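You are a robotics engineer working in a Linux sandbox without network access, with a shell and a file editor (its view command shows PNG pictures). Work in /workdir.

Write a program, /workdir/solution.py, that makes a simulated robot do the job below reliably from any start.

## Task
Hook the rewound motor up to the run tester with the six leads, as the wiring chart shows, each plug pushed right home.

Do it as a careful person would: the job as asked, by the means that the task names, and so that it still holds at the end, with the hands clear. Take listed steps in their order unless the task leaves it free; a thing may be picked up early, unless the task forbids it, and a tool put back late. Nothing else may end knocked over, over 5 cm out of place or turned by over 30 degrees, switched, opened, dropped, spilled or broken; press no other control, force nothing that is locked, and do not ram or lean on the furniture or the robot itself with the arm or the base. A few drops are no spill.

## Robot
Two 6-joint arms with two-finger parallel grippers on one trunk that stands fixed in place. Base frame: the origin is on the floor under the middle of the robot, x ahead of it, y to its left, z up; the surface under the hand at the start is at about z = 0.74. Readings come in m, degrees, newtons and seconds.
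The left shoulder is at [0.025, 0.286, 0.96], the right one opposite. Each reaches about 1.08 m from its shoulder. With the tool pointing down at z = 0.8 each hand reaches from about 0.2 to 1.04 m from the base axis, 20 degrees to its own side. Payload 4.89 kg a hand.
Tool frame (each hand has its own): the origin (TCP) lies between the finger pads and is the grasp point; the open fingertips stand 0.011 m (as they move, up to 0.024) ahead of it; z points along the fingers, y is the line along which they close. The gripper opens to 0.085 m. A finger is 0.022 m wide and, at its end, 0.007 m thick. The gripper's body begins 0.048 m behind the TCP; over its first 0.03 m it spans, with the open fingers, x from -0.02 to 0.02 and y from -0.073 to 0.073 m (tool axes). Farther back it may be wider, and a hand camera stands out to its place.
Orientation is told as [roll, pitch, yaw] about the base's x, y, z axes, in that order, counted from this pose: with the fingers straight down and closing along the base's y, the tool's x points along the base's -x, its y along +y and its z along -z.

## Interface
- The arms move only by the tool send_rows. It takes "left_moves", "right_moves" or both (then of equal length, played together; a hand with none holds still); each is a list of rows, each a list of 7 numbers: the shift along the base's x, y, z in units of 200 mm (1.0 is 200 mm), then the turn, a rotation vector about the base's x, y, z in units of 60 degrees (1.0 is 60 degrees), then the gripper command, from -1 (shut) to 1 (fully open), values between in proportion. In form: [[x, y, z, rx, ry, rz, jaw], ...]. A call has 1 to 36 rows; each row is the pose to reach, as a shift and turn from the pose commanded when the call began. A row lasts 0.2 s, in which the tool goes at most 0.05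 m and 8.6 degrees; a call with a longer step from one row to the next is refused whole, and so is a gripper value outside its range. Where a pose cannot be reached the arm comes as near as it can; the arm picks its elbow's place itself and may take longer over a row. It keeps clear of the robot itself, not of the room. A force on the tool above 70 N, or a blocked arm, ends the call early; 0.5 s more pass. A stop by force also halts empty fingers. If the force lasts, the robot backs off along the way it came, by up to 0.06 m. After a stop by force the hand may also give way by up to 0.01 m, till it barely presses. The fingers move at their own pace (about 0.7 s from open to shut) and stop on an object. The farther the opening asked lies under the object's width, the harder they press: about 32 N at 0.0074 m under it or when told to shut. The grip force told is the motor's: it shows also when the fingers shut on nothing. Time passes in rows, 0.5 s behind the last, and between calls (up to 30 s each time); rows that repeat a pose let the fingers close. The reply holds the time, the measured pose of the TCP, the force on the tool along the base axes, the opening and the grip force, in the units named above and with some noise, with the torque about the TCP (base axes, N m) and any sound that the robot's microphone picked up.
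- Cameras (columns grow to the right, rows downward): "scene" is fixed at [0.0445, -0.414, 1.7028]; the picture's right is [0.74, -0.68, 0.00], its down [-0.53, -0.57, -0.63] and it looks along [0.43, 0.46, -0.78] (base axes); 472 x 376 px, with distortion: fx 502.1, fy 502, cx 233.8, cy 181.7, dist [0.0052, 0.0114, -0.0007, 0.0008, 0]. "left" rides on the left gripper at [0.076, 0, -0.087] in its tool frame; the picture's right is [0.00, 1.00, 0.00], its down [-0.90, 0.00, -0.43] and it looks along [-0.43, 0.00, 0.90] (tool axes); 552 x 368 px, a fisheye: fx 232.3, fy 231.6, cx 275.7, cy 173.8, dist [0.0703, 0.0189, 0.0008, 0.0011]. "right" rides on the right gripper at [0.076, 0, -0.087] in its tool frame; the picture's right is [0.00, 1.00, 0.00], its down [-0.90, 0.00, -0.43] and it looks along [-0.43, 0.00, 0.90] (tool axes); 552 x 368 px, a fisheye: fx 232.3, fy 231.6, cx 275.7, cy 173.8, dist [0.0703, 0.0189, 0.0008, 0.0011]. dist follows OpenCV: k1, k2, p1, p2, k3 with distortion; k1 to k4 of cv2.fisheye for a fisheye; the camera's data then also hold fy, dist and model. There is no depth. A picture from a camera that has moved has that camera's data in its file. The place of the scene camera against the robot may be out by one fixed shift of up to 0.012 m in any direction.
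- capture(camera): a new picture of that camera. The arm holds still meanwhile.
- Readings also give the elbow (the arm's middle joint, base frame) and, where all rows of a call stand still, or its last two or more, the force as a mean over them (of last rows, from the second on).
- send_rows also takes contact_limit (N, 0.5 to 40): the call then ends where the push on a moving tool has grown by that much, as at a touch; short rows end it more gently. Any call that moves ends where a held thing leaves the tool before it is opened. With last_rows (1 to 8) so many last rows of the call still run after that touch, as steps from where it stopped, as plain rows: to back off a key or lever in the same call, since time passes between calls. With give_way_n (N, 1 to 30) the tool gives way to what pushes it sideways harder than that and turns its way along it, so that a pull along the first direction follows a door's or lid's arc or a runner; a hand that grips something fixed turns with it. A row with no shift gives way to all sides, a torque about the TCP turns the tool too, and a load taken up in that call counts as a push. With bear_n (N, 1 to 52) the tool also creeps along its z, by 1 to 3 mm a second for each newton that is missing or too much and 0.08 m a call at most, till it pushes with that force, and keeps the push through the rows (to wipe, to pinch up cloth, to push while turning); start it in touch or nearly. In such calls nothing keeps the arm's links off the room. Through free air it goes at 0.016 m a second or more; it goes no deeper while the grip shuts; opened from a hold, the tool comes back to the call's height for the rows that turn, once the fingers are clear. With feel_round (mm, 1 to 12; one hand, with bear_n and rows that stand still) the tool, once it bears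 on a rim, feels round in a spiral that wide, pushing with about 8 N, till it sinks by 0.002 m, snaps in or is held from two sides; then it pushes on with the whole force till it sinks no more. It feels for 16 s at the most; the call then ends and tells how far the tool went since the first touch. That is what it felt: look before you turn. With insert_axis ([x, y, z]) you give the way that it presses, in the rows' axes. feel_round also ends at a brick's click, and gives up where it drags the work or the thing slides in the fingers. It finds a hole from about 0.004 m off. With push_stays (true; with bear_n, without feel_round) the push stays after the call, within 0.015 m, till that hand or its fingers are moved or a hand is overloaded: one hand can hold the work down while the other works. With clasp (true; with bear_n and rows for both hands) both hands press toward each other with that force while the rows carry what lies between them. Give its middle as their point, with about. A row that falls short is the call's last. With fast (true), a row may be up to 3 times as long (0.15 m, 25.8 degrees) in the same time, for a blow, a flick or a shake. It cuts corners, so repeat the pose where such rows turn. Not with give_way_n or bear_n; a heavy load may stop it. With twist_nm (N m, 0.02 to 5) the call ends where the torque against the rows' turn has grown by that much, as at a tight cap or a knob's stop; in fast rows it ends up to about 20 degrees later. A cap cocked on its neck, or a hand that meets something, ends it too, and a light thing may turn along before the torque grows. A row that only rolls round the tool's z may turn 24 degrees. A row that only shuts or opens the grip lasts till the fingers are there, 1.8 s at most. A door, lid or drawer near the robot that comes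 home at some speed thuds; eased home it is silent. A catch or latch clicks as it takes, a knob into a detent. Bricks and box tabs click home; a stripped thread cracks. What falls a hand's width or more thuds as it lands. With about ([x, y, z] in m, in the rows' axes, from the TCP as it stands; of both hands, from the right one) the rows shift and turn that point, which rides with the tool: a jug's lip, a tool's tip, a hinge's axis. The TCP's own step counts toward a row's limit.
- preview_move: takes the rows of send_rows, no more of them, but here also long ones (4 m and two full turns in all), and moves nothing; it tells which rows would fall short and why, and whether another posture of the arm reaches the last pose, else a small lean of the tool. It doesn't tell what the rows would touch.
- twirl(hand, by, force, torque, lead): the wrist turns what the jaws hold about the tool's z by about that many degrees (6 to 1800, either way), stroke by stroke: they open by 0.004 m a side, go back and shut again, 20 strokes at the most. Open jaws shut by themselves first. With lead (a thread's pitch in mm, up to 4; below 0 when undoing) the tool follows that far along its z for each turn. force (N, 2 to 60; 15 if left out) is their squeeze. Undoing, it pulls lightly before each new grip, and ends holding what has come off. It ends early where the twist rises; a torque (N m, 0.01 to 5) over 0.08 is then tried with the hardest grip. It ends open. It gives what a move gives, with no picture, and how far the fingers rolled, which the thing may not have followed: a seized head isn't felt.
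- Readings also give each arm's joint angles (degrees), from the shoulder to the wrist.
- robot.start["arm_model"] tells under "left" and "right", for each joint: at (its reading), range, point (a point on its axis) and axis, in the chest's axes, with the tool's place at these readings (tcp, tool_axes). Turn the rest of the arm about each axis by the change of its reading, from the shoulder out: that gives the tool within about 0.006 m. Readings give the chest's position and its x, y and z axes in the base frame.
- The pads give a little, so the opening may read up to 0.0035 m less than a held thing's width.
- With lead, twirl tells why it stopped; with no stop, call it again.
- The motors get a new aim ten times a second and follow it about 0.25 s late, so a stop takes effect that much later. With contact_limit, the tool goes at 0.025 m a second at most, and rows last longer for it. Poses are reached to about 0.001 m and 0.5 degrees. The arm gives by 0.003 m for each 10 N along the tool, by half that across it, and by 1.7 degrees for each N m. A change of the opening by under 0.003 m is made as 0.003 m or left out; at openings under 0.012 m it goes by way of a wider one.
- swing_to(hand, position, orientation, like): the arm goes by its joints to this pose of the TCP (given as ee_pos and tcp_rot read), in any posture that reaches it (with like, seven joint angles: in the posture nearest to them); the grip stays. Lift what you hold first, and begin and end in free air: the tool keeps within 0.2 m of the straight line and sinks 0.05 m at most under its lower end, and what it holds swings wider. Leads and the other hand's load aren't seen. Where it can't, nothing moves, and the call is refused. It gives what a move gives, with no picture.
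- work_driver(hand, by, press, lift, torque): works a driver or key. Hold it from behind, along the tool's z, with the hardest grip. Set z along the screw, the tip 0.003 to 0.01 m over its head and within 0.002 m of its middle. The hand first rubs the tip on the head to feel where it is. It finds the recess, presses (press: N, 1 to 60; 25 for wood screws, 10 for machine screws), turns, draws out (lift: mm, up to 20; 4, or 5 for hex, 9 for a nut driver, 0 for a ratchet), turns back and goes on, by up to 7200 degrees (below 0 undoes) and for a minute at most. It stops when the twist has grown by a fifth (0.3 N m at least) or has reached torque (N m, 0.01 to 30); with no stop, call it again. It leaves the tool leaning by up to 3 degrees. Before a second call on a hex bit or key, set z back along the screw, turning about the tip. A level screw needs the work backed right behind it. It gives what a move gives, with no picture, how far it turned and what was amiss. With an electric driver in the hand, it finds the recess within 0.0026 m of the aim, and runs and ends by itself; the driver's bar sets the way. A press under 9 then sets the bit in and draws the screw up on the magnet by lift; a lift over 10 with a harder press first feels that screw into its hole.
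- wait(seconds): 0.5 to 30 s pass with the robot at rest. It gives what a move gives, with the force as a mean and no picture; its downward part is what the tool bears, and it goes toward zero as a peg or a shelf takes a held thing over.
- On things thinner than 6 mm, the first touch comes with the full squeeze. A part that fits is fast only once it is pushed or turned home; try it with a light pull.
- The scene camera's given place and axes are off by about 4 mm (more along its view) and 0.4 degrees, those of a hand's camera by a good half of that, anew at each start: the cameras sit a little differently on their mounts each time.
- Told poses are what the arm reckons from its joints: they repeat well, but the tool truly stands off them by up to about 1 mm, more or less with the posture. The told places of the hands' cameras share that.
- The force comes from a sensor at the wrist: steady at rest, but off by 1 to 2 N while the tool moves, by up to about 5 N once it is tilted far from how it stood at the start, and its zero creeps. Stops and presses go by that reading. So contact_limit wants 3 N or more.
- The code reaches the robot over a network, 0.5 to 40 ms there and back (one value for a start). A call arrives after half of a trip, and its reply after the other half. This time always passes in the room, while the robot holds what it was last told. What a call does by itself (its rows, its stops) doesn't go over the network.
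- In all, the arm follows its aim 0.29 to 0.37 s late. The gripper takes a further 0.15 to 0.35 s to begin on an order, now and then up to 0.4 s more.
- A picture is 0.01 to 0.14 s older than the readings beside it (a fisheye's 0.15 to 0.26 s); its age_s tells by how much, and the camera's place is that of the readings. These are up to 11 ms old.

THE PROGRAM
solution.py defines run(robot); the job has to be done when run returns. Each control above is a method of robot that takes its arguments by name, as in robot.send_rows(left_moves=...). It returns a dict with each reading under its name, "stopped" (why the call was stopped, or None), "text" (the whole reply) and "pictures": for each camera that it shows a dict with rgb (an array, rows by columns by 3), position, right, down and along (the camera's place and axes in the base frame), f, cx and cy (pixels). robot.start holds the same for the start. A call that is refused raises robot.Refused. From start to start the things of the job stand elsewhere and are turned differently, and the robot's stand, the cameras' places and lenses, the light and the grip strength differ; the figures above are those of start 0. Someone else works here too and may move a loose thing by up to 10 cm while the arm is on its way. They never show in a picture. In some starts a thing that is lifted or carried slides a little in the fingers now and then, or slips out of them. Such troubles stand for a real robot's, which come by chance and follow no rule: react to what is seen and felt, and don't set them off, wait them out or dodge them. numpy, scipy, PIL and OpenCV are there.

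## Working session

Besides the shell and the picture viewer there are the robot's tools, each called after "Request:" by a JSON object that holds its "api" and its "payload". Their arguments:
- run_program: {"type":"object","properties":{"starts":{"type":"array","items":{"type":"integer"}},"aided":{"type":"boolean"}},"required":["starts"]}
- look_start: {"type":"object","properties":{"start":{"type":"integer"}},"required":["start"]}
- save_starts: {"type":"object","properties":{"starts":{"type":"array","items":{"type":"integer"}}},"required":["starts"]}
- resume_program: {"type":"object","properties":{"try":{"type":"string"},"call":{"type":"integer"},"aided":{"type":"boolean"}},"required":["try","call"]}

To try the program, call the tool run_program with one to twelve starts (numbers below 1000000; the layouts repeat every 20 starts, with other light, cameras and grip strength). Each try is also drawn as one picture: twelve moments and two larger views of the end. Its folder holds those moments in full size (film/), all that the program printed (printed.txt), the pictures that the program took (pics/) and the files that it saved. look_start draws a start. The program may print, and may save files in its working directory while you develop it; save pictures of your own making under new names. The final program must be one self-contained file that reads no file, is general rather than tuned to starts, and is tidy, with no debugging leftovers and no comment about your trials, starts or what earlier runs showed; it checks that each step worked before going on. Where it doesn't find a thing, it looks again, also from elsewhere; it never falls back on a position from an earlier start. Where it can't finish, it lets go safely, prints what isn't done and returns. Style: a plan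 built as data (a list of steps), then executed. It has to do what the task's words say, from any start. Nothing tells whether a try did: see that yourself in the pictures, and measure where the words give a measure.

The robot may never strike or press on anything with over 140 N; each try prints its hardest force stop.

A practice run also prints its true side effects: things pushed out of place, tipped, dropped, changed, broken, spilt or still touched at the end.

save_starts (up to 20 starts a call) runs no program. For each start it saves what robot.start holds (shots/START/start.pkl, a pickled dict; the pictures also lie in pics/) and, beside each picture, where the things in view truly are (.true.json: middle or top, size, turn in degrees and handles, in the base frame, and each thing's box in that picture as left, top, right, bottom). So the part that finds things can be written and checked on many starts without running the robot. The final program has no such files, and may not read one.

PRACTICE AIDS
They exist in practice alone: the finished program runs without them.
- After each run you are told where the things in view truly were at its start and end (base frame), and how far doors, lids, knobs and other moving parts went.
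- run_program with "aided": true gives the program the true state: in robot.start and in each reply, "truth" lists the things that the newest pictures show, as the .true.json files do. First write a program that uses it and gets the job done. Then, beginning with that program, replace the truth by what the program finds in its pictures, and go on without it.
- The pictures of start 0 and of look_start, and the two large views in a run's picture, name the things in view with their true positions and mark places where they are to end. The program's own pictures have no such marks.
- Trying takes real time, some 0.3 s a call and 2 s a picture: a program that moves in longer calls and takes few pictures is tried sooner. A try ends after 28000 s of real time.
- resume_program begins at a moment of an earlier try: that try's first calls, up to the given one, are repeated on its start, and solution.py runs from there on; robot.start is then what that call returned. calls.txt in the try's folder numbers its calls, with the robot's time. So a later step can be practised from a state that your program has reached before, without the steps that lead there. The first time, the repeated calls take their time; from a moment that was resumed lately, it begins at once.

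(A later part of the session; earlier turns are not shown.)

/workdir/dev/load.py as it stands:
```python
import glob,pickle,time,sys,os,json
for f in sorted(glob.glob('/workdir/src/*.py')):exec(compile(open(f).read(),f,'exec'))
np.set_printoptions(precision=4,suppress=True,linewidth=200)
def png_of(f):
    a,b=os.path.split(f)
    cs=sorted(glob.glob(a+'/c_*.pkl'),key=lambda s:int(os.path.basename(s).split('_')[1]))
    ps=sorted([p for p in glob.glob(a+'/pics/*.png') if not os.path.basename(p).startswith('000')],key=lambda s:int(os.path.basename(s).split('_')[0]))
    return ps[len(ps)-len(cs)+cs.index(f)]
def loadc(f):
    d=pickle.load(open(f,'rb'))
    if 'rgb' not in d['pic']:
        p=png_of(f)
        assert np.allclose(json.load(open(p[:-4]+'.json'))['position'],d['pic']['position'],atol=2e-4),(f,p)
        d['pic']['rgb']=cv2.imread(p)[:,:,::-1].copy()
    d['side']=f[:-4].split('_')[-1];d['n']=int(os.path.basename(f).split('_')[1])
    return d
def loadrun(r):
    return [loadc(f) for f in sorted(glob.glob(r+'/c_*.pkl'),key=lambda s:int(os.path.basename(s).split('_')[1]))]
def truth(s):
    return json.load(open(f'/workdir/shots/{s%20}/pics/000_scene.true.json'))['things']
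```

```bash
cd /workdir && wc -l src/*.py && cat src/60_job.py
```

```text
  127 src/10_head.py
  225 src/20_view.py
  154 src/30_plugs.py
  214 src/40_arm.py
  176 src/50_cell.py
  190 src/55_bench.py
  662 src/60_job.py
   49 src/70_plan.py
 1797 total


# ---------------------------------------------------------------- handling the leads

GRIP_BACK = 0.020       # how far behind its front a plug is taken
STANDOFF = 0.035        # how far before its socket a pin stops for a last look
HOVER = 0.005           # and from how far it feels for the hole
HANG = 0.58             # the height of the hand from which a lead hangs clear of the bench
SPAN = 0.44             # how far from one plug the other may lie with the cord still slack
SNAG = 6.5              # the rise in pull, in newtons, that tells of a caught cord
AWKWARD = 2.5           # the cost of a grasp from which the plug is first moved to a better place
BRINK = 0.15            # how far in front of the devices the strip along the bench's edge begins
SKEWS = (0, 10, -10, 20, -20, 30, -30, 40, -40)
STARTED = 0.0095        # the depth short of which a pin that won't go on is wedged
WOBBLE = 3              # degrees that the hand rocks to free it
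PROUD = 0.0015          # by how much a plug may stand out farther than the others and still count as home
# For each device: how the fingers may lean on the plug and the hand be spun about the pin, best first; from where
# the hand comes to the socket; by which places behind or in front of it the pin sweeps cords aside, best first;
# which way the hand leaves; and how far the arm yields there for each newton along the pin.
Entry = namedtuple("Entry", "tilts spins approach sweeps retreat give")
ENTRIES = {
    "tester": Entry({45: 0, 55: 0.4, 35: 0.8, 28: 1.2, 21: 1.8}, (10, 20, 0, 30, -10, 40, -20, 50, -30, 60, -40, -50),
                    (-0.02, -0.02, 0.07), ((0,), (-0.02,)), (-0.02, 0, 0.07), 0.0004),
    "motor": Entry({55: 0, 45: 1.2}, (15, 0, 30, -15, -30, -45, -60, -75, -90),
                   (-0.015, -0.06, 0.04), ((-0.012,), (-0.018, 0.035), (0.028, -0.018), (0,)), (-0.04, 0, 0.06), 0.0006),
}

# A way to hold a plug for its socket, with the last joint's angle there; and a way to take a lying plug so.
Option = namedtuple("Option", "cost hold spin roll")
Grasp = namedtuple("Grasp", "cost plug option skew opening pose")


class Job(Bench):
    """The right hand plugs the leads in; the left one holds the tester and fetches what lies too far off."""

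    def __init__(self, robot):
        super().__init__(robot)
        self.worker, self.helper = self.hands["right"], self.hands["left"]
        self.braced = self.doubted = False
        self.failed_grasps = []
        self.failed_entries = Counter()
        self.troubles = 0
        self.aim = dict.fromkeys(MODELS, 0.0)
        self.gauged = {name: [0.001] for name in MODELS}

    # ------------------------------------------------------------ choosing

    def options(self, name, socket):
        """For each lean of the fingers, the best way for the working hand to enter the socket."""
        hand, device, entry, options = self.worker, self.devices[name], ENTRIES[name], []
        for tilt, tilt_cost in entry.tilts.items():
            hold, ways = Hold(tilt, GRIP_BACK), []
            for rank, spin in enumerate(entry.spins):
                before = hold.entering(device, socket, spin, -STANDOFF)
                poses = [hold.entering(device, socket, spin, PIN), hold.from_behind().entering(device, socket, spin, PIN),
                         before, shifted(before, entry.approach)]
                room = self.room_at(hand, *poses, shifted(poses[1], entry.retreat), fingers=False)
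                if room > 0:
                    joints = [hand.arm.inverse(pose) for pose in poses]
                    cost = tilt_cost + 0.15 * rank + 100 * max(0.012 - room, 0) + 0.7 * self.failed_entries[socket, tilt]
                    ways.append(Option(cost + max(9 - min(map(hand.arm.slack, joints)), 0) / 3, hold, spin, joints[0][5]))
            options += sorted(ways, key=lambda way: way.cost)[:1]
        if not options:
            raise Setback("the socket is out of reach")
        return options

    def best_grasp(self, hand, plugs, options, flat=None, skews=SKEWS):
        """The best way for the hand to take one of the plugs, or None."""
        best, brink = None, self.middle()[0] - BRINK
        for skew, option, plug in product(skews, options, plugs):
            inland = max(min(plug.centre[0], brink) - min(other.centre[0] for other in plugs), 0)
            cost, opening = option.cost + (skew / 25) ** 2 - min(40 * inland, 1.2), NARROW + 0.0003 * abs(skew)
            if best and cost >= best.cost:
                continue
            clutter, aside = flat.clutter(plug, option.hold, skew, opening) if flat else (0, 0)
            pose = option.hold.lying(plug, skew, aside)
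            room = self.room_at(hand, pose, shifted(pose, 0.06 * UP))
            if room < 0.003:
                continue
            joints = hand.arm.inverse(pose)
            cost += abs(joints[5] - option.roll) / 6 + max(22 - hand.arm.slack(joints), 0) / 6
            cost += 120 * max(0.014 - room, 0) + 8 * clutter + max(52 - np.degrees(joints[2]), 0) / 6
            cost += sum(2 for failed in self.failed_grasps if len(paced([failed, pose], 0.006, 7)) == 1)
            if not best or cost < best.cost:
                best = Grasp(cost, plug, option, skew, opening, pose)
        return best

    def free_spot(self, lead, xs, ys, best):
        """The spot of that range where a plug of the lead would lie free and handy, its pin to the right."""
        free, hold = self.free_bench(lead), Hold(max(ENTRIES["motor"].tilts), GRIP_BACK)
        outlet = self.devices["tester"].socket(LEADS[lead].tester)

        def cost(offset):
            spot = self.middle() + (*offset, PLUG_RADIUS)
            gap = GROUND.read(free, spot + np.outer((-0.01, 0.02), heading(90))).min()
            room = self.room_at(self.worker, hold.lying(Plug(None, spot, -90, 1)))
            return (max(0.05 - gap, 0) + 2 * max(np.linalg.norm(spot - outlet) - SPAN, 0) + max(0.03 - room, 0)
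                    + 0.15 * np.linalg.norm(np.subtract(offset, best)) + max(0.42 - spot[0], 0) * (spot[1] < -0.3))

        offset = min(product(np.arange(*xs, 0.015), np.arange(*ys, 0.015)), key=cost)
        log("spot", np.array(offset), round(cost(offset), 3))
        return Plug(LEADS[lead].colour, self.middle() + (*offset, PLUG_RADIUS), -90, 0.76)

    def right_spot(self, lead):
        return self.free_spot(lead, (-0.175, -0.07), (-0.49, -0.39), (-0.13, -0.45))

    def front_spot(self, lead):
        return self.free_spot(lead, (-0.215, -0.16), (-0.05, 0.09), (-0.2, 0.04))

    def aloft(self, position, roll):
        """A pose for carrying a plug level, with the wrist turned well to the side of its stop that roll lies on."""
        hand = self.worker
        return Pose(position, facing(bearing(hand.arm.outward(position)) + 22 * np.sign(roll), min(hand.hold.tilt, 36)))

    def dips(self, hand):
        """Lines of poses that lift a plug off the bench and tip its pin down, so that crossing cords slide off."""
        start, azimuth = hand.pose, hand.hold.azimuth(hand.pose.rotation)
        inland = np.clip(self.middle()[0] - BRINK - start.position[0], 0, 0.04)
        for dip, x in product((33, 17, 0), (inland, 0, -0.025)):
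            yield [shifted(start, 0.02 * UP), Pose(start.position + (x, 0, 0.06), facing(azimuth, hand.hold.tilt - dip))]

    def hoists(self, over, roll):
        """Lines of poses that lift the lead till it hangs free and then take it to over."""
        hand, start = self.worker, self.worker.pose
        for pull, straight, extra in product((0, 0.06, 0.12, 0.2, 0.3), (0.19, 0.08), (0, 360, -360)):
            inwards = pull * unit((over - start.position) * (1, 1, 0))
            top = self.aloft(np.r_[start.position[:2], over[2]] + inwards, roll)
            yaw = wrap(hand.hold.azimuth(top.rotation) - hand.hold.azimuth(start.rotation)) + extra
            if abs(yaw) < 340:
                yield [*turning([start.position + straight * UP + inwards / 3, top.position],
                                start.rotation, top.rotation, yaw),
                       *(self.aloft(top.position + (over - top.position) * share, roll) for share in (0.25, 0.5, 0.75, 1))]

    def descents(self, way, roll, goal):
        """Lines of poses that set the hanging plug down and draw its cord out along the way to the goal."""
        hand = self.worker
        down, drawn = (self.aloft(hand.pose.position + shift, roll) for shift in (-0.06 * UP, 0.06 * way - 0.09 * UP))
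        for power, bow in product((1, 3, 0.5), (0, 0.04, 0.08)):
            line = []
            for share in np.linspace(0, 1, 9):
                position = drawn.position + (goal.position - drawn.position) * share + np.sin(np.pi * share) * bow * heading(0)
                line.append(between(self.aloft(position, roll), Pose(position, goal.rotation), share ** power))
            yield [down, *line]

    def arches(self, hand, lead, goal):
        """Lines of poses that take a plug from the bench round the front of the tester to the goal over the motor."""
        start, hold = hand.pose, hand.hold
        outlet, motor = self.devices["tester"].socket(LEADS[lead].tester), self.devices["motor"]
        azimuth = hold.azimuth(goal.rotation)
        level = facing(azimuth, hold.tilt)
        clockwise = (azimuth - hold.azimuth(start.rotation) - 90) % 360 - 270
        for rise, out, yaw in product((0, 0.03, -0.03), (0, 0.05, -0.05), (clockwise, clockwise + 360, clockwise - 360)):
            lifted = start.position + 0.1 * UP
            front = outlet + (-0.17 - out, -0.03, 0.29 + rise)
            beside = motor.origin + (-0.10 - out, -0.14, 0.32 + rise)
            if abs(yaw) < 330:
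                yield [between(start, shifted(start, 0.1 * UP), 0.5), *turning([lifted, front], start.rotation, level, yaw),
                       *turning([front, beside], level, goal.rotation, 0), shifted(goal, ENTRIES["motor"].approach), goal]

    def bracing_pose(self, socket, busy):
        """The helping hand's pose on the tester's top, clear of the working hand at the busy poses."""
        hand, tester = self.helper, self.devices["tester"]
        others = np.vstack([self.worker.arm.balls(self.worker.arm.inverse(pose)) for pose in busy])
        _, _, _, _, top = tester.model.boxes[0]
        ways = []
        for lean, x, aside, azimuth in product((0, 12, 24, 34), (0.07, 0.095), (0, 0.03, 0.06), (120, 90, 150, 60)):
            spot = tester.point(x, 0.5 * tester.model.sockets[socket][1] + aside, top)
            rotation = turn(np.radians(lean) * np.cross(hand.arm.outward(spot), UP)) @ facing(azimuth, 0)
            pose = Pose(spot - rotation[:, 2] * FINGER_CORNER[2], rotation)
            cost = lean / 20 + 15 * aside + 10 * (x - 0.07)
            if not ways or cost < min(way[0] for way in ways):
                room = self.room_at(hand, pose, shifted(pose, 0.06 * UP), others=others, fingers=False, cords=True)
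                if room > -0.012:
                    cost += max(20 - hand.arm.slack(hand.arm.inverse(pose)), 0) / 15
                    ways.append((cost + 150 * max(0.012 - room, 0), pose))
        if not ways:
            raise Setback("the tester cannot be held")
        log("brace cost", round(min(way[0] for way in ways), 2))
        return min(ways, key=lambda way: way[0])[1]

    # ------------------------------------------------------------ taking up, carrying and putting down

    def lower(self, hand, pose):
        """Lower the fingertips until they touch; returns how far above the pose that was."""
        self.move(hand, shifted(pose, 0.016 * UP), step=0.02, rest=1)
        self.move(hand, shifted(pose, -0.006 * UP), step=0.003, contact_limit=4)
        return hand.measured.position[2] - pose.position[2]

    def rise(self, hand):
        self.move(hand, shifted(hand.pose, 0.06 * UP), step=0.02, rest=1)
        hand.pose = hand.measured

    def close_grasp(self, hand, lead, options, limit):
        """The best way to take a plug of the lead as a close look shows it; None if its cost is over the limit."""
        limit -= 1.2 * self.troubles
        grasp = self.best_grasp(hand, self.loose[lead], options)
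        for _ in range(3):
            log("far cost", hand.side, grasp and round(grasp.cost - grasp.option.cost, 2))
            if not grasp or grasp.cost - grasp.option.cost > limit:
                return None
            expected = self.last_seen[lead] = grasp.plug.centre
            flat = self.inspect(hand, expected, grasp.plug.azimuth + grasp.skew)
            grasp = self.best_grasp(hand, self.note_plugs(lead, flat), options, flat)
            if grasp and np.linalg.norm(grasp.plug.centre - expected) < 0.06:
                log("grasp", hand.side, round(grasp.cost, 2), grasp.plug.centre[:2], round(grasp.plug.azimuth), "tilt", grasp.option.hold.tilt,
                    "spin", grasp.option.spin, "skew", grasp.skew, flat.clutter(grasp.plug, grasp.option.hold, grasp.skew, grasp.opening))
                return grasp if grasp.cost - grasp.option.cost < limit + 2.5 else None
            grasp = grasp or self.best_grasp(hand, self.loose[lead], options)
        return None

    def make_room(self, hand, grasp):
        """Spread the fingers to sweep aside what they have come down on."""
        hand.set_opening(grasp.opening + 0.012)
        self.move(hand, shifted(hand.pose, -0.001 * UP), rest=3)
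        self.move(hand, shifted(grasp.pose, 0.02 * UP), step=0.02)
        self.set_fingers(hand, grasp.opening)

    def level(self, hand):
        """Touch the held pin to the bench where it ought to be, which raises one that was taken nose down."""
        tip = hand.tip() - (PLUG_RADIUS - PIN_RADIUS) * UP
        rotation = facing(hand.hold.azimuth(hand.pose.rotation), hand.hold.tilt - 20)
        touching = hand.hold.at(tip, rotation)
        if self.room_at(hand, touching) > 0.003:
            self.move(hand, shifted(hand.pose, 0.015 * UP), shifted(touching, 0.015 * UP), touching, step=0.008, rest=2)
            log_picture(self.look(hand))

    def pick(self, hand, lead, grasp):
        """Lower the fingers to the bench round a plug or a cord and shut them on it."""
        self.failed_grasps.append(grasp.pose)
        hand.set_opening(grasp.opening)
        self.travel({hand: shifted(grasp.pose, 0.06 * UP)}, rest=1)
        height = self.lower(hand, grasp.pose)
        log("touch", round(height * 1000, 1))
        if height > 0.003:
            self.set_fingers(hand, grasp.opening - 0.0055)
            height = self.lower(hand, grasp.pose)
            log("touch", round(height * 1000, 1))
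        if height >= 0.0035:
            self.make_room(hand, grasp)
            height = self.lower(hand, grasp.pose)
            log("touch after sweep", round(height * 1000, 1))
        hand.hold, hand.lead = grasp.option.hold, lead
< truncated lines 253-372 >
...p(lead)
        self.pick(hand, lead, grasp)
        self.loose[lead] = []
        front = self.middle() + (-0.17, -0.1, 0.1)
        if hand is self.worker and not self.plugged_ends(lead):
            roll = hand.joints[5]
            self.lay_out(lead, roll, self.aloft(front, roll))
        else:
            spot = (self.right_spot(lead) if hand is self.worker else self.front_spot(lead)).centre
            inwards = 0.07 * unit((front - spot) * (1, 1, 0))
            self.drag(hand, spot + inwards + 0.22 * UP)
            self.drag(hand, np.r_[hand.pose.position[:2], TABLE + 0.08] + inwards)
        self.release(hand)

    def lay_out(self, lead, roll, goal):
        """Hang the lead from the hand, lay its free end down on the right, and go on to the goal."""
        hand, place = self.worker, self.right_spot(lead)
        way = unit((goal.position - place.centre) * (1, 1, 0))
        self.carry(hand, self.clearest(hand, self.dips(hand)))
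        over = place.centre - 0.04 * way + 0.025 * hand.arm.outward(place.centre) + (HANG - PLUG_RADIUS) * UP
        line = self.clearest(hand, self.hoists(over, roll))
        self.loose[lead] = []
        self.carry(hand, line[:-4])
        self.carry(hand, line[-4:], stretch=36, step=0.025, rest=6)
        log_picture(self.robot.capture(camera="scene"))
        self.carry(hand, self.clearest(hand, self.descents(way, roll, goal)), stretch=36, step=0.03, rest=1)
        self.loose[lead] = [place]

    def resting_pose(self, roll):
        """Where the plug held before the tester could be put down."""
        hand = self.worker
        poses = (hand.hold.lying(Plug(None, hand.tip() + (-out, -0.03, 0), side * np.sign(roll), 1))
                 for out in (0.04, 0.01) for side in (60, 90, 30))
        return max(poses, key=lambda pose: min(self.room_at(hand, pose, shifted(pose, 0.06 * UP)), 0.02))

    # ------------------------------------------------------------ plugging in

    def brace(self, socket, busy):
        """Hold the tester down with the helping hand."""
        hand, pose = self.helper, self.bracing_pose(socket, busy)
        hand.set_opening(0)
        self.travel({hand: shifted(pose, 0.06 * UP)}, height=TABLE + 0.26, rest=1)
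        self.braced = True
        height = self.lower(hand, pose)
        log("brace touch", round(height * 1000, 1))
        if not -0.005 < height < 0.012:
            raise Setback("the tester's top is not where it should be")
        self.play({hand: [hand.pose] * 4}, bear_n=50, push_stays=True, insert_axis=(-UP).tolist())

    def unbrace(self):
        if self.braced:
            self.braced = False
            self.rise(self.helper)
            self.helper.set_opening(NARROW)

    def depth(self, name, socket):
        device = self.devices[name]
        return (self.worker.tip() - device.socket(socket)) @ device.inward

    def relax(self):
        """Take the load off the pin, and leave its tip where it is."""
        hand = self.worker
        self.play({hand: [hand.hold.at(hand.tip(), hand.pose.rotation)]})

    def press(self, name, socket, force):
        """Push the pin on, a little at a time, until the plug snaps home or the push reaches that force."""
        hand, inward = self.worker, self.devices[name].inward
        for _ in range(16):
            missing = force - (hand.idle - hand.force) @ inward
            log("   tip", ((hand.tip() - self.devices[name].socket(socket)) @ self.devices[name].axes * 1000).round(1), round(force - missing, 1))
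            too_deep = self.depth(name, socket) > PIN + 0.004 + 0.0002 * force
            if self.snapped or missing < 1.5 or too_deep or not hand.holding():
                break
            self.play({hand: [shifted(hand.pose, min(0.0035, ENTRIES[name].give * missing + 0.0004) * inward)]})
        self.relax()

    def wobble(self, name, force):
        """Rock the hand about the pin's tip under about that force, which frees a wedged pin."""
        hand, device = self.worker, self.devices[name]
        upright, tip = hand.pose.rotation, hand.tip() + ENTRIES[name].give * force * device.inward
        leans = (np.radians(WOBBLE) * heading(phase)[:2] @ device.face_axes for phase in range(0, 720, 60))
        rotations = [*(turn(lean) @ upright for lean in leans), upright]
        self.play({hand: [hand.hold.at(tip, rotation) for rotation in rotations]})
        log("   WOBBLE", round(force, 1), round((hand.idle - hand.force) @ device.inward, 1))
        self.relax()

    def sticks(self, name):
        """Whether the pin holds against a light pull, as it does only in a hole."""
        hand, inward = self.worker, self.devices[name].inward
        self.play({hand: [shifted(hand.pose, -0.003 * inward)] * 2})
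        pull = (hand.force - hand.idle) @ inward
        log("   pull", round(pull, 1))
        self.relax()
        return pull > 2

    def ease(self, name):
        """Yield to the force on the tool until the hand stands where it is told to."""
        hand = self.worker
        for _ in range(4):
            if np.linalg.norm(hand.force - hand.idle) > 4:
                self.play({hand: [shifted(hand.pose, 0.6 * ENTRIES[name].give * (hand.force - hand.idle))]})
        hand.pose = hand.measured

    def gauge(self, name, socket):
        """How far the plug stands proud of its socket, felt with the parted fingertips on the back of its body."""
        hand, device = self.worker, self.devices[name]
        self.set_fingers(hand, 0.0095)
        self.move(hand, shifted(hand.pose, -0.002 * device.inward))
        self.move(hand, shifted(hand.pose, 0.012 * device.inward), step=0.002, contact_limit=8)
        corner = hand.measured.position + hand.measured.rotation @ (FINGER_CORNER * (-1, 1, 1))
        return (device.socket(socket) - corner) @ device.inward - BODY

    def seat(self, name, socket, force):
        """Rock on a plug that has snapped in; returns whether it is right home, which a cord under it would prevent."""
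        for share in (0.9, 1.15):
            self.set_fingers(self.worker, 0)
            self.wobble(name, share * force)
            proud = self.gauge(name, socket)
            log("   GAUGE", round(proud * 1000, 1))
            if proud < np.median(self.gauged[name]) + PROUD:
                self.gauged[name].append(proud)
                return True
        return False

    def regrip(self, hold, straight):
        """Let go of a plug that sticks in its socket and take it again with that hold and the hand set straight."""
        hand = self.worker
        tip = hand.tip() + (straight - hand.measured.rotation) @ (hand.hold.tip - FINGER_CORNER)
        self.set_fingers(hand, 0.018)
        hand.pose = hand.measured
        self.move(hand, hold.at(tip, straight), step=0.01, rest=1)
        hand.hold = hold
        self.set_fingers(hand, 0)

    def standoff(self, name, socket, spin, sweep):
        """The pose from which the held plug goes in by that sweep."""
        device = self.devices[name]
        return shifted(self.worker.hold.entering(device, socket, spin, -STANDOFF), sweep[0] * device.axes[:, 0])

    def start_pin(self, name, socket, spin, sweep):
        """Feel for the hole and push the pin part of the way in; returns whether it is in the hole."""
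        hand, device = self.worker, self.devices[name]
        across = device.face_axes[0]
        self.snapped = False
        hover = shifted(hand.hold.entering(device, socket, spin, -HOVER), self.aim[name] * across)
        for x in sweep:
            self.move(hand, shifted(hover, x * device.axes[:, 0]), step=0.012)
        self.move(hand, hover, step=0.012, rest=2)
        hand.idle = hand.force
        log_picture(self.look(hand))
        reply = self.play({hand: [hand.pose] * 2}, bear_n=10, feel_round=5, insert_axis=device.inward.tolist())
        self.ease(name)
        if "sank" not in reply["text"] and self.depth(name, socket) < 0.007:
            return False
        offset = (hand.tip() - device.socket(socket)) @ across
        self.press(name, socket, 15)
        for _ in range(2):
            if not self.snapped and self.depth(name, socket) < STARTED:
                self.wobble(name, 14)
        if self.snapped or (0.007 < self.depth(name, socket) < PIN + 0.008 and self.sticks(name)):
            self.aim[name] += 0.5 * (np.clip(offset, -0.002, 0.002) - self.aim[name])
            return True
        return False

    def drive_home(self, name, socket, straight):
        """Push a started plug on from behind its body; returns whether it is right home."""
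        hand = self.worker
        tail = hand.hold.from_behind()
        for _ in range(3):
            self.regrip(tail, straight)
            if hand.holding():
                break
            change = 0.004 if hand.opening > tail.widths[0] else -0.004
            tail = Hold(tail.tilt, tail.back + change, tail.lift, tail.widths)
        for force in (26, 36, 48):
            if not self.snapped and hand.holding():
                self.press(name, socket, force)
            if not self.snapped and hand.holding() and self.depth(name, socket) < PIN + 0.008:
                self.wobble(name, 0.7 * force)
            if self.snapped:
                return self.seat(name, socket, force)
        return False

    def draw_out(self, name, socket, body, straight):
        """Take a plug that is not home by its body and rock it out of its socket; returns whether it came."""
        hand = self.worker
        self.regrip(body, straight)
        for pull in (12, 14, 16, 18, 20, 22, 24, 24):
            if hand.holding() and self.depth(name, socket) > 0.003:
                self.wobble(name, -pull)
                log("   DRAW", round(self.depth(name, socket) * 1000, 1))
        return hand.holding()

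    def leave(self, name, socket):
        """Let go of a plug in its socket and slip out sideways first, for its cord may hang over a finger."""
        hand = self.worker
        aside = -hand.measured.rotation @ (0.022 * hand.hold.under + 0.005 * hand.hold.pin)
        self.plugged.add((name, socket))
        self.troubles = 0
        self.let_go(hand)
        hand.pose = hand.measured
        self.move(hand, shifted(hand.pose, aside), shifted(hand.pose, ENTRIES[name].retreat), step=0.008, rest=1)
        hand.pose = hand.measured
        log_picture(self.look(hand))

    def insert(self, name, socket, spin):
        """Push the held plug home and let go of it; where it won't go right home, draw it out and come in another way."""
        hand, device, entry = self.worker, self.devices[name], ENTRIES[name]
        body = hand.hold
        straight = body.entering(device, socket, spin).rotation
        for sweep, following in zip(entry.sweeps, (*entry.sweeps[1:], None)):
            started = self.start_pin(name, socket, spin, sweep)
            if started and self.drive_home(name, socket, straight):
                return self.leave(name, socket)
            log_picture(self.look(hand))
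            if started and not self.draw_out(name, socket, body, straight) and self.snapped:
                print("Not done: the plug in %s stands a little proud and will not come out again" % socket)
                return self.leave(name, socket)
            self.move(hand, shifted(hand.pose, -0.025 * device.inward), step=0.006, rest=1)
            hand.pose = hand.measured
            if not (started and following and hand.holding()):
                break
            before = self.standoff(name, socket, spin, following)
            self.carry(hand, [shifted(before, entry.approach), before], step=0.025)
            log_picture(self.look(hand))
        raise Setback("the plug did not go home")

    def take(self, lead, name, socket):
        """Take a loose plug of the lead in a hold that suits the socket, after moving it to a better place if need be."""
        options = self.options(name, socket)
        for _ in range(4):
            found = self.loose[lead] or self.search(lead)
            grasp = self.close_grasp(self.worker, lead, options, AWKWARD)
            if grasp:
                self.pick(self.worker, lead, grasp)
                if any(self.failed_entries[socket, tilt] for tilt in ENTRIES[name].tilts):
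                    self.level(self.worker)
                self.failed_entries[socket, grasp.option.hold.tilt] += 1
                return grasp.option
            if self.loose[lead] or not found:
                log("BRING OUT")
                if not self.bring_out(lead):
                    log("TOW")
                    self.tow(lead)
                self.troubles = 0
        raise Setback("no plug of the lead can be taken")

    def plug_tester(self, lead):
        """Push one plug of the lead home in the tester, and leave the other lying handy on the right."""
        hand, socket = self.worker, LEADS[lead].tester
        if ("tester", socket) in self.plugged:
            return
        doubted, self.doubted = self.doubted, False
        if doubted:
            self.check(hand, "tester")
        _, hold, spin, roll = self.take(lead, "tester", socket)

        def at(depth):
            return hold.entering(self.devices["tester"], socket, spin, depth)

        self.lay_out(lead, roll, shifted(at(-STANDOFF), ENTRIES["tester"].approach))
        rest = self.resting_pose(roll)
        hand.way_back = [rest, hand.pose]
        if not self.correct(hand, "tester") and not doubted:
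            self.doubted = True
            raise Setback("the tester is not where it was")
        self.carry(hand, [at(-STANDOFF)], stretch=36, step=0.025)
        self.brace(socket, [at(-STANDOFF), at(PIN)])
        hand.pose = hand.measured
        self.correct(hand, "tester")
        self.insert("tester", socket, spin)
        self.unbrace()

    def plug_motor(self, lead):
        """Take the lead's other plug round to the motor and push it home there."""
        hand, socket = self.worker, LEADS[lead].motor
        if ("motor", socket) in self.plugged:
            return
        if not self.plugged_ends(lead):
            raise Setback("its other end is not in the tester")
        self.check(self.helper, "motor")
        spin = self.take(lead, "motor", socket).spin
        before = self.standoff("motor", socket, spin, ENTRIES["motor"].sweeps[0])
        self.carry(hand, self.clearest(hand, self.arches(hand, lead, before)), rest=2)
        hand.pose = hand.measured
        self.insert("motor", socket, spin)

    def recover(self):
        """After a setback: take the helping hand off the tester, and take any held plug back and put it down."""
        self.troubles = (self.troubles + 1) % 6
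        self.unbrace()
        for hand in self.hands.values():
            if hand.holding():
                with suppress(Setback):
                    self.take_back(hand)
            if hand.hold:
                self.release(hand)

    def withdraw(self):
        for hand in self.hands.values():
            self.park(hand)
```

```bash
cd /workdir && cat tmp/sim.py && cat tmp/all.sh && cat dev/build.sh && cat dev/e10.py
```

```text
# offline kinematic dry run of the plan
exec(open('/workdir/dev/load.py').read())
L=pickle.load(open('/workdir/tmp/lay.pkl','rb'))
VERB=os.environ.get('V');OUT=[]
def log(*a):
    if VERB or a[0]=='SETBACK':OUT.append(' '.join(str(x) for x in a))
def log_picture(p):pass
class Refused(Exception):pass
class Fake:
    Refused=Refused
    def __init__(s,n):
        s.start=pickle.load(open(f'/workdir/shots/{n%20}/start.pkl','rb'));s.t=0
        s.h={k:Hand(s,k) for k in('left','right')};s.o={k:.085 for k in s.h};s.job=None;s.mingap=(9,'')
    def capture(s,**k):pass
    def preview_move(s,**k):return {'text':'every row is in reach'}
    def send_rows(s,**k):
        n=0
        for sd,h in s.h.items():
            rows=k.get(sd+'_moves')
            if not rows:continue
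            n=len(rows);p0=h.pose;last=np.zeros(6)
            for r in rows:
                r=np.array(r);d=r[:6]-last;last=r[:6]
                if np.linalg.norm(d[:3])*.2>.05 or np.linalg.norm(d[3:])*60>11:OUT.append(f'LONG ROW {s.step} {d}')
                h.pose=Pose(p0.position+r[:3]*.2,turn(np.radians(r[3:6]*60))@p0.rotation)
                q=h.arm.inverse(h.pose,h.joints)
                if q is None:OUT.append(f'UNREACH {sd} {s.step} {sys._getframe(2).f_code.co_name} {sys._getframe(3).f_code.co_name} {h.pose.position} {np.degrees(h.joints).round()}');break
                h.joints=q
            s.o[sd]=max((r[6]+1)/2*.085,.011)
        s.t+=n*.2+.5
        r={'stopped':None,'text':''}
        for sd,h in s.h.items():
            r[sd+'_ee_pos']=h.pose.position;r[sd+'_tcp_rot']=Rotation.from_matrix(h.pose.rotation@TOOL_DOWN).as_euler('xyz',degrees=True)
            a=np.zeros(7);a[JOINTS]=np.degrees(h.joints);r[sd+'_joint angles']=a;r[sd+'_ft_force']=[0,0,0];r[sd+'_opening']=s.o[sd]
        return r
class F:
    def clutter(s,*a):return 0,0
def locate_device(*a):return None
class Dry(Job):
    def look(s,h):pass
    def survey(s):
        s.devices={n:Device(n,*p) for n,p in L[s.n%20][0].items()};s.loose={k:[Plug(*p) for p in v] for k,v in L[s.n%20][1].items()}
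        if s.n>=20:s.mix()
        for h in s.hands.values():h.set_opening(NARROW);s.park(h)
    def mix(s):
        g=np.random.default_rng(s.n);mid=lambda i:np.mean([L[i][0][n][:2] for n in MODELS],axis=0)
        m=np.r_[mid(g.integers(20))[0],mid(g.integers(20))[1]]+g.uniform(-.015,.015,2)
        for n in MODELS:
            i=g.integers(20);p=np.array(L[i][0][n]);p[:2]+=m-mid(i);p[2]+=g.uniform(-3,3);s.devices[n]=Device(n,*p)
        for k in LEADS:
            i=g.integers(20);s.loose[k]=[Plug(p[0],p[1]+np.r_[m-mid(i),0],p[2]+g.uniform(-8,8),p[3]) for p in L[i][1][k]]
        global AZ
        AZ=g.uniform(-25,25)
    def inspect(s,hand,point,az):
        pose=s.vantage(hand,point,az)
        if pose is None:raise Setback('no vantage')
        s.park(s.other(hand));s.travel({hand:pose},height=pose.position[2]);return F()
    def note_plugs(s,lead,flat):
        s.loose[lead]=[p._replace(azimuth=p.azimuth+(AZ if p.score==.76 and p.azimuth==-90 else 0)) for p in s.loose[lead]];return s.loose[lead]
    def bring_out(s,lead):OUT.append('bring '+lead);return Job.bring_out(s,lead)
    def correct(s,*a):return True
    def tow(s,lead):OUT.append("TOW "+lead);raise Setback("tow")
    def free_discs(s,*a):return []
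    def lower(s,h,pose):s.move(h,pose);return 0
    def drive_home(s,*a):pass
    def start_pin(s,name,socket,spin):
        s.snapped=True
        h=s.worker;s.move(h,h.hold.entering(s.devices[name],socket,spin,PIN+.008));s.regrip(h.hold.from_behind(),h.pose.rotation);s.move(h,shifted(h.pose,-.008*s.devices[name].inward));s.robot.t+=18;return True
exec(open("/workdir/tmp/sim_diag.py").read())
AZ=float(os.environ.get('AZ',0))
if __name__=='__main__':
  for n in [int(a) for a in sys.argv[1:]] or range(20):
    t0=time.time();r=Fake(n);j=Dry(r);j.n=n;OUT.clear()
    for st in PLAN:
        r.step=(st.action,st.arguments)
        try:getattr(j,st.action)(*st.arguments)
        except Setback as e:
            OUT.append(f'SETBACK {r.step} {e} in {[f.name for f in __import__("traceback").extract_tb(e.__traceback__)][1:]}');j.recover()
            if st.arguments:j.plugged.add((st.action[5:],getattr(LEADS[st.arguments[0]],st.action[5:])))
    print(n,'sim %.0f s, cpu %.0f s'%(r.t,time.time()-t0),[o[6:] for o in OUT if o.startswith('bring')],*['\n   '+o[:200] for o in [o for o in OUT if not o.startswith('bring')][:int(os.environ.get('N',6))]])
cd /workdir; a=${1:-0}; n=${2:-10}; (python tmp/sim.py $(seq $a $((a+n-1))) > tmp/o1.txt 2>&1 &  python tmp/sim.py $(seq $((a+n)) $((a+2*n-1))) > tmp/o2.txt 2>&1; wait); cat tmp/o1.txt tmp/o2.txt | sed "s/'_clearest', 'clearest'//; s/there is no clear way/NCW/; s/array//g; s/ sim [0-9]* s, cpu [0-9]* s//; s/'second white'/w2/g; s/'first white'/w1/g; s/'//g" | awk '/^[0-9]/{printf "%s ",$0;next}{print "\n"$0}'
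#!/bin/sh
cd /workdir; cat src/*.py dev/hooks.py "$@" > solution.py; python -m py_compile solution.py && wc -l solution.py
def run(robot):
    j=Job(Spy(robot));execute(j,PLAN[:NSTEPS]+PLAN[-1:]);j.robot.capture(camera='scene');print(len(j.plugged),'plugged')
```

```bash
cd /workdir && sed -n 250,375p src/60_job.py
```

```text
        self.failed_grasps.pop()
        hand.way_back, hand.idle = [hand.pose], hand.force
        self.loose[lead] = [plug for plug in self.loose[lead] if plug is not grasp.plug]
        self.lying[LEADS[lead].colour][:] = False
        log_picture(self.look(hand))

    def carry(self, hand, line, stretch=3, step=0.033, rest=0):
        """Follow the line with a lead, a stretch of rows at a time, as long as it stays held and its cord is free."""
        rows = paced([hand.pose, *line], step) + [line[-1]] * rest
        for first in range(0, len(rows), stretch):
            pull, part = hand.force, rows[first:first + stretch]
            reply = self.play({hand: part})
            if not hand.holding() or "left the tool" in reply["text"]:
                raise Setback("the lead slipped out of the fingers")
            if reply["stopped"] or max(np.linalg.norm(hand.force - pull), np.linalg.norm(hand.force - hand.idle) / 2.5) > SNAG:
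                raise Setback("the cord is caught")
            if np.linalg.norm(hand.measured.position - part[-1].position) > 0.012:
                raise Setback("the %s hand did not arrive" % hand.side)
            hand.way_back += part

    def put_down(self, hand, pose):
        """Lay the held plug on the bench at the pose and let go of it."""
        self.lower(hand, pose)
        self.move(hand, shifted(hand.pose, 0.001 * UP))
        azimuth = hand.hold.azimuth(hand.pose.rotation)
        centre = hand.tip() - (PIN + BODY / 2) * heading(azimuth)
        self.loose[hand.lead].insert(0, Plug(LEADS[hand.lead].colour, np.r_[centre[:2], GROUND.z], azimuth, 0.76))
        self.let_go(hand)
        self.rise(hand)

    def release(self, hand):
        """Lay what the hand holds on the bench right below it; where there is no room for that, just let go."""
        position, rotation = hand.pose
        lowest = min((rotation @ (FINGER_CORNER * (side, 1, 1)))[2] for side in (1, -1))
        below = Pose(np.r_[position[:2], TABLE - min(lowest, (rotation @ hand.hold.tip)[2])], rotation)
        if hand.holding() and self.room_at(hand, hand.pose, below, cords=True) > 0:
            self.put_down(hand, below)
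        else:
            self.let_go(hand)
            self.rise(hand)

    def take_back(self, hand):
        """Carry the held plug back the way it came and put it down."""
        rest, *way = hand.way_back
        self.move(hand, hand.pose, *way[::-1], step=0.03)
        self.move(hand, *self.clearest(hand, self.routes(hand, shifted(rest, 0.03 * UP), TABLE)), step=0.03)
        if hand.holding():
            self.put_down(hand, rest)

    def let_go(self, hand):
        self.last_seen[hand.lead] = hand.tip()
        self.set_fingers(hand, NARROW)
        hand.hold = None

    def bring_out(self, lead):
        """With either hand, move a plug of the lead to the open bench; returns False if no plug can be taken."""
        offers = []
        for hand in self.hands.values():
            place = self.right_spot(lead) if hand is self.worker and self.plugged_ends(lead) else self.front_spot(lead)
            holds = [Hold(tilt, GRIP_BACK) for tilt in (35, 20, 5, 50)]
            options = [Option(0.2 * rank, hold, 0, hand.arm.inverse(hold.lying(place))[5])
                       for rank, hold in enumerate(holds) if self.room_at(hand, hold.lying(place)) > 0]
            grasp = self.best_grasp(hand, self.loose[lead], options)
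            offers += [(grasp.cost, hand, place, options)] if grasp else []
        if not offers:
            return False
        _, hand, place, options = min(offers, key=lambda offer: offer[0])
        grasp = self.close_grasp(hand, lead, options, AWKWARD + 2.4)
        if not grasp:
            return False
        self.pick(hand, lead, grasp)
        self.loose[lead] = []
        goal = hand.hold.lying(place)
        self.carry(hand, self.clearest(hand, self.dips(hand)))
        self.carry(hand, self.clearest(hand, self.routes(hand, shifted(goal, 0.05 * UP), TABLE + 0.12)))
        self.put_down(hand, goal)
        return True

    def cord_grasp(self, lead):
        """A hand and a way for it to take the lead by a bare stretch of its cord."""
        options = [Option(tilt / 20, Hold(tilt, BODY / 2, widths=(0.001, 0.0135)), 0, 0) for tilt in (4, 20)]
        tried = [(pose.position, 0.02) for pose in self.failed_grasps]
        for _ in range(5):
            spot = self.bare_cord(lead, tried)
            if spot is None:
                break
            tried.append((spot, 0.05))
            viewer = self.viewer(spot, 180)
            if viewer:
                flat = self.inspect(viewer, spot, 180)
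                cords = [cord._replace(azimuth=cord.azimuth + half) for cord in flat.cords(LEADS[lead].colour)
                         if np.linalg.norm(cord.centre - spot) < 0.06
                         and all(np.linalg.norm(cord.centre - plug.centre) > 0.03 for plug in self.loose[lead])
                         for half in (0, 180)][:12]
                for hand in (self.worker, self.helper):
                    grasp = self.best_grasp(hand, cords, options, flat, skews=(0, 25, -25, 50, -50))
                    log("cord", hand.side, spot, len(cords), grasp and (round(grasp.cost, 2), grasp.skew, grasp.plug))
                    if grasp and grasp.cost < 7:
                        self.park(self.other(hand))
                        return hand, grasp
        raise Setback("no part of the lead can be taken")

    def drag(self, hand, position):
        """Draw a held cord towards the position for as long as it follows easily."""
        turned = wrap(bearing(hand.pose.position - position) - hand.hold.azimuth(hand.pose.rotation))
        goal = Pose(position, yawed(hand.pose.rotation, np.clip(turned, -20, 20)))
        rows = paced([hand.pose, *self.clearest(hand, self.routes(hand, goal, TABLE + 0.1))], 0.01)
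        if self.play({hand: rows}, contact_limit=5)["stopped"]:
            self.move(hand, shifted(hand.pose, 0.03 * unit(hand.force - hand.idle)), step=0.02)

    def tow(self, lead):
        """Take the lead by its cord and draw it out, so that a plug comes to lie on the open bench."""
        hand, grasp = self.cord_grasp(lead)
        self.pick(hand, lead, grasp)
        self.loose[lead] = []
        front = self.middle() + (-0.17, -0.1, 0.1)
        if hand is self.worker and not self.plugged_ends(lead):
            roll = hand.joints[5]
            self.lay_out(lead, roll, self.aloft(front, roll))
        else:
            spot = (self.right_spot(lead) if hand is self.worker else self.front_spot(lead)).centre
            inwards = 0.07 * unit((front - spot) * (1, 1, 0))
            self.drag(hand, spot + inwards + 0.22 * UP)
            self.drag(hand, np.r_[hand.pose.position[:2], TABLE + 0.08] + inwards)
        self.release(hand)
```

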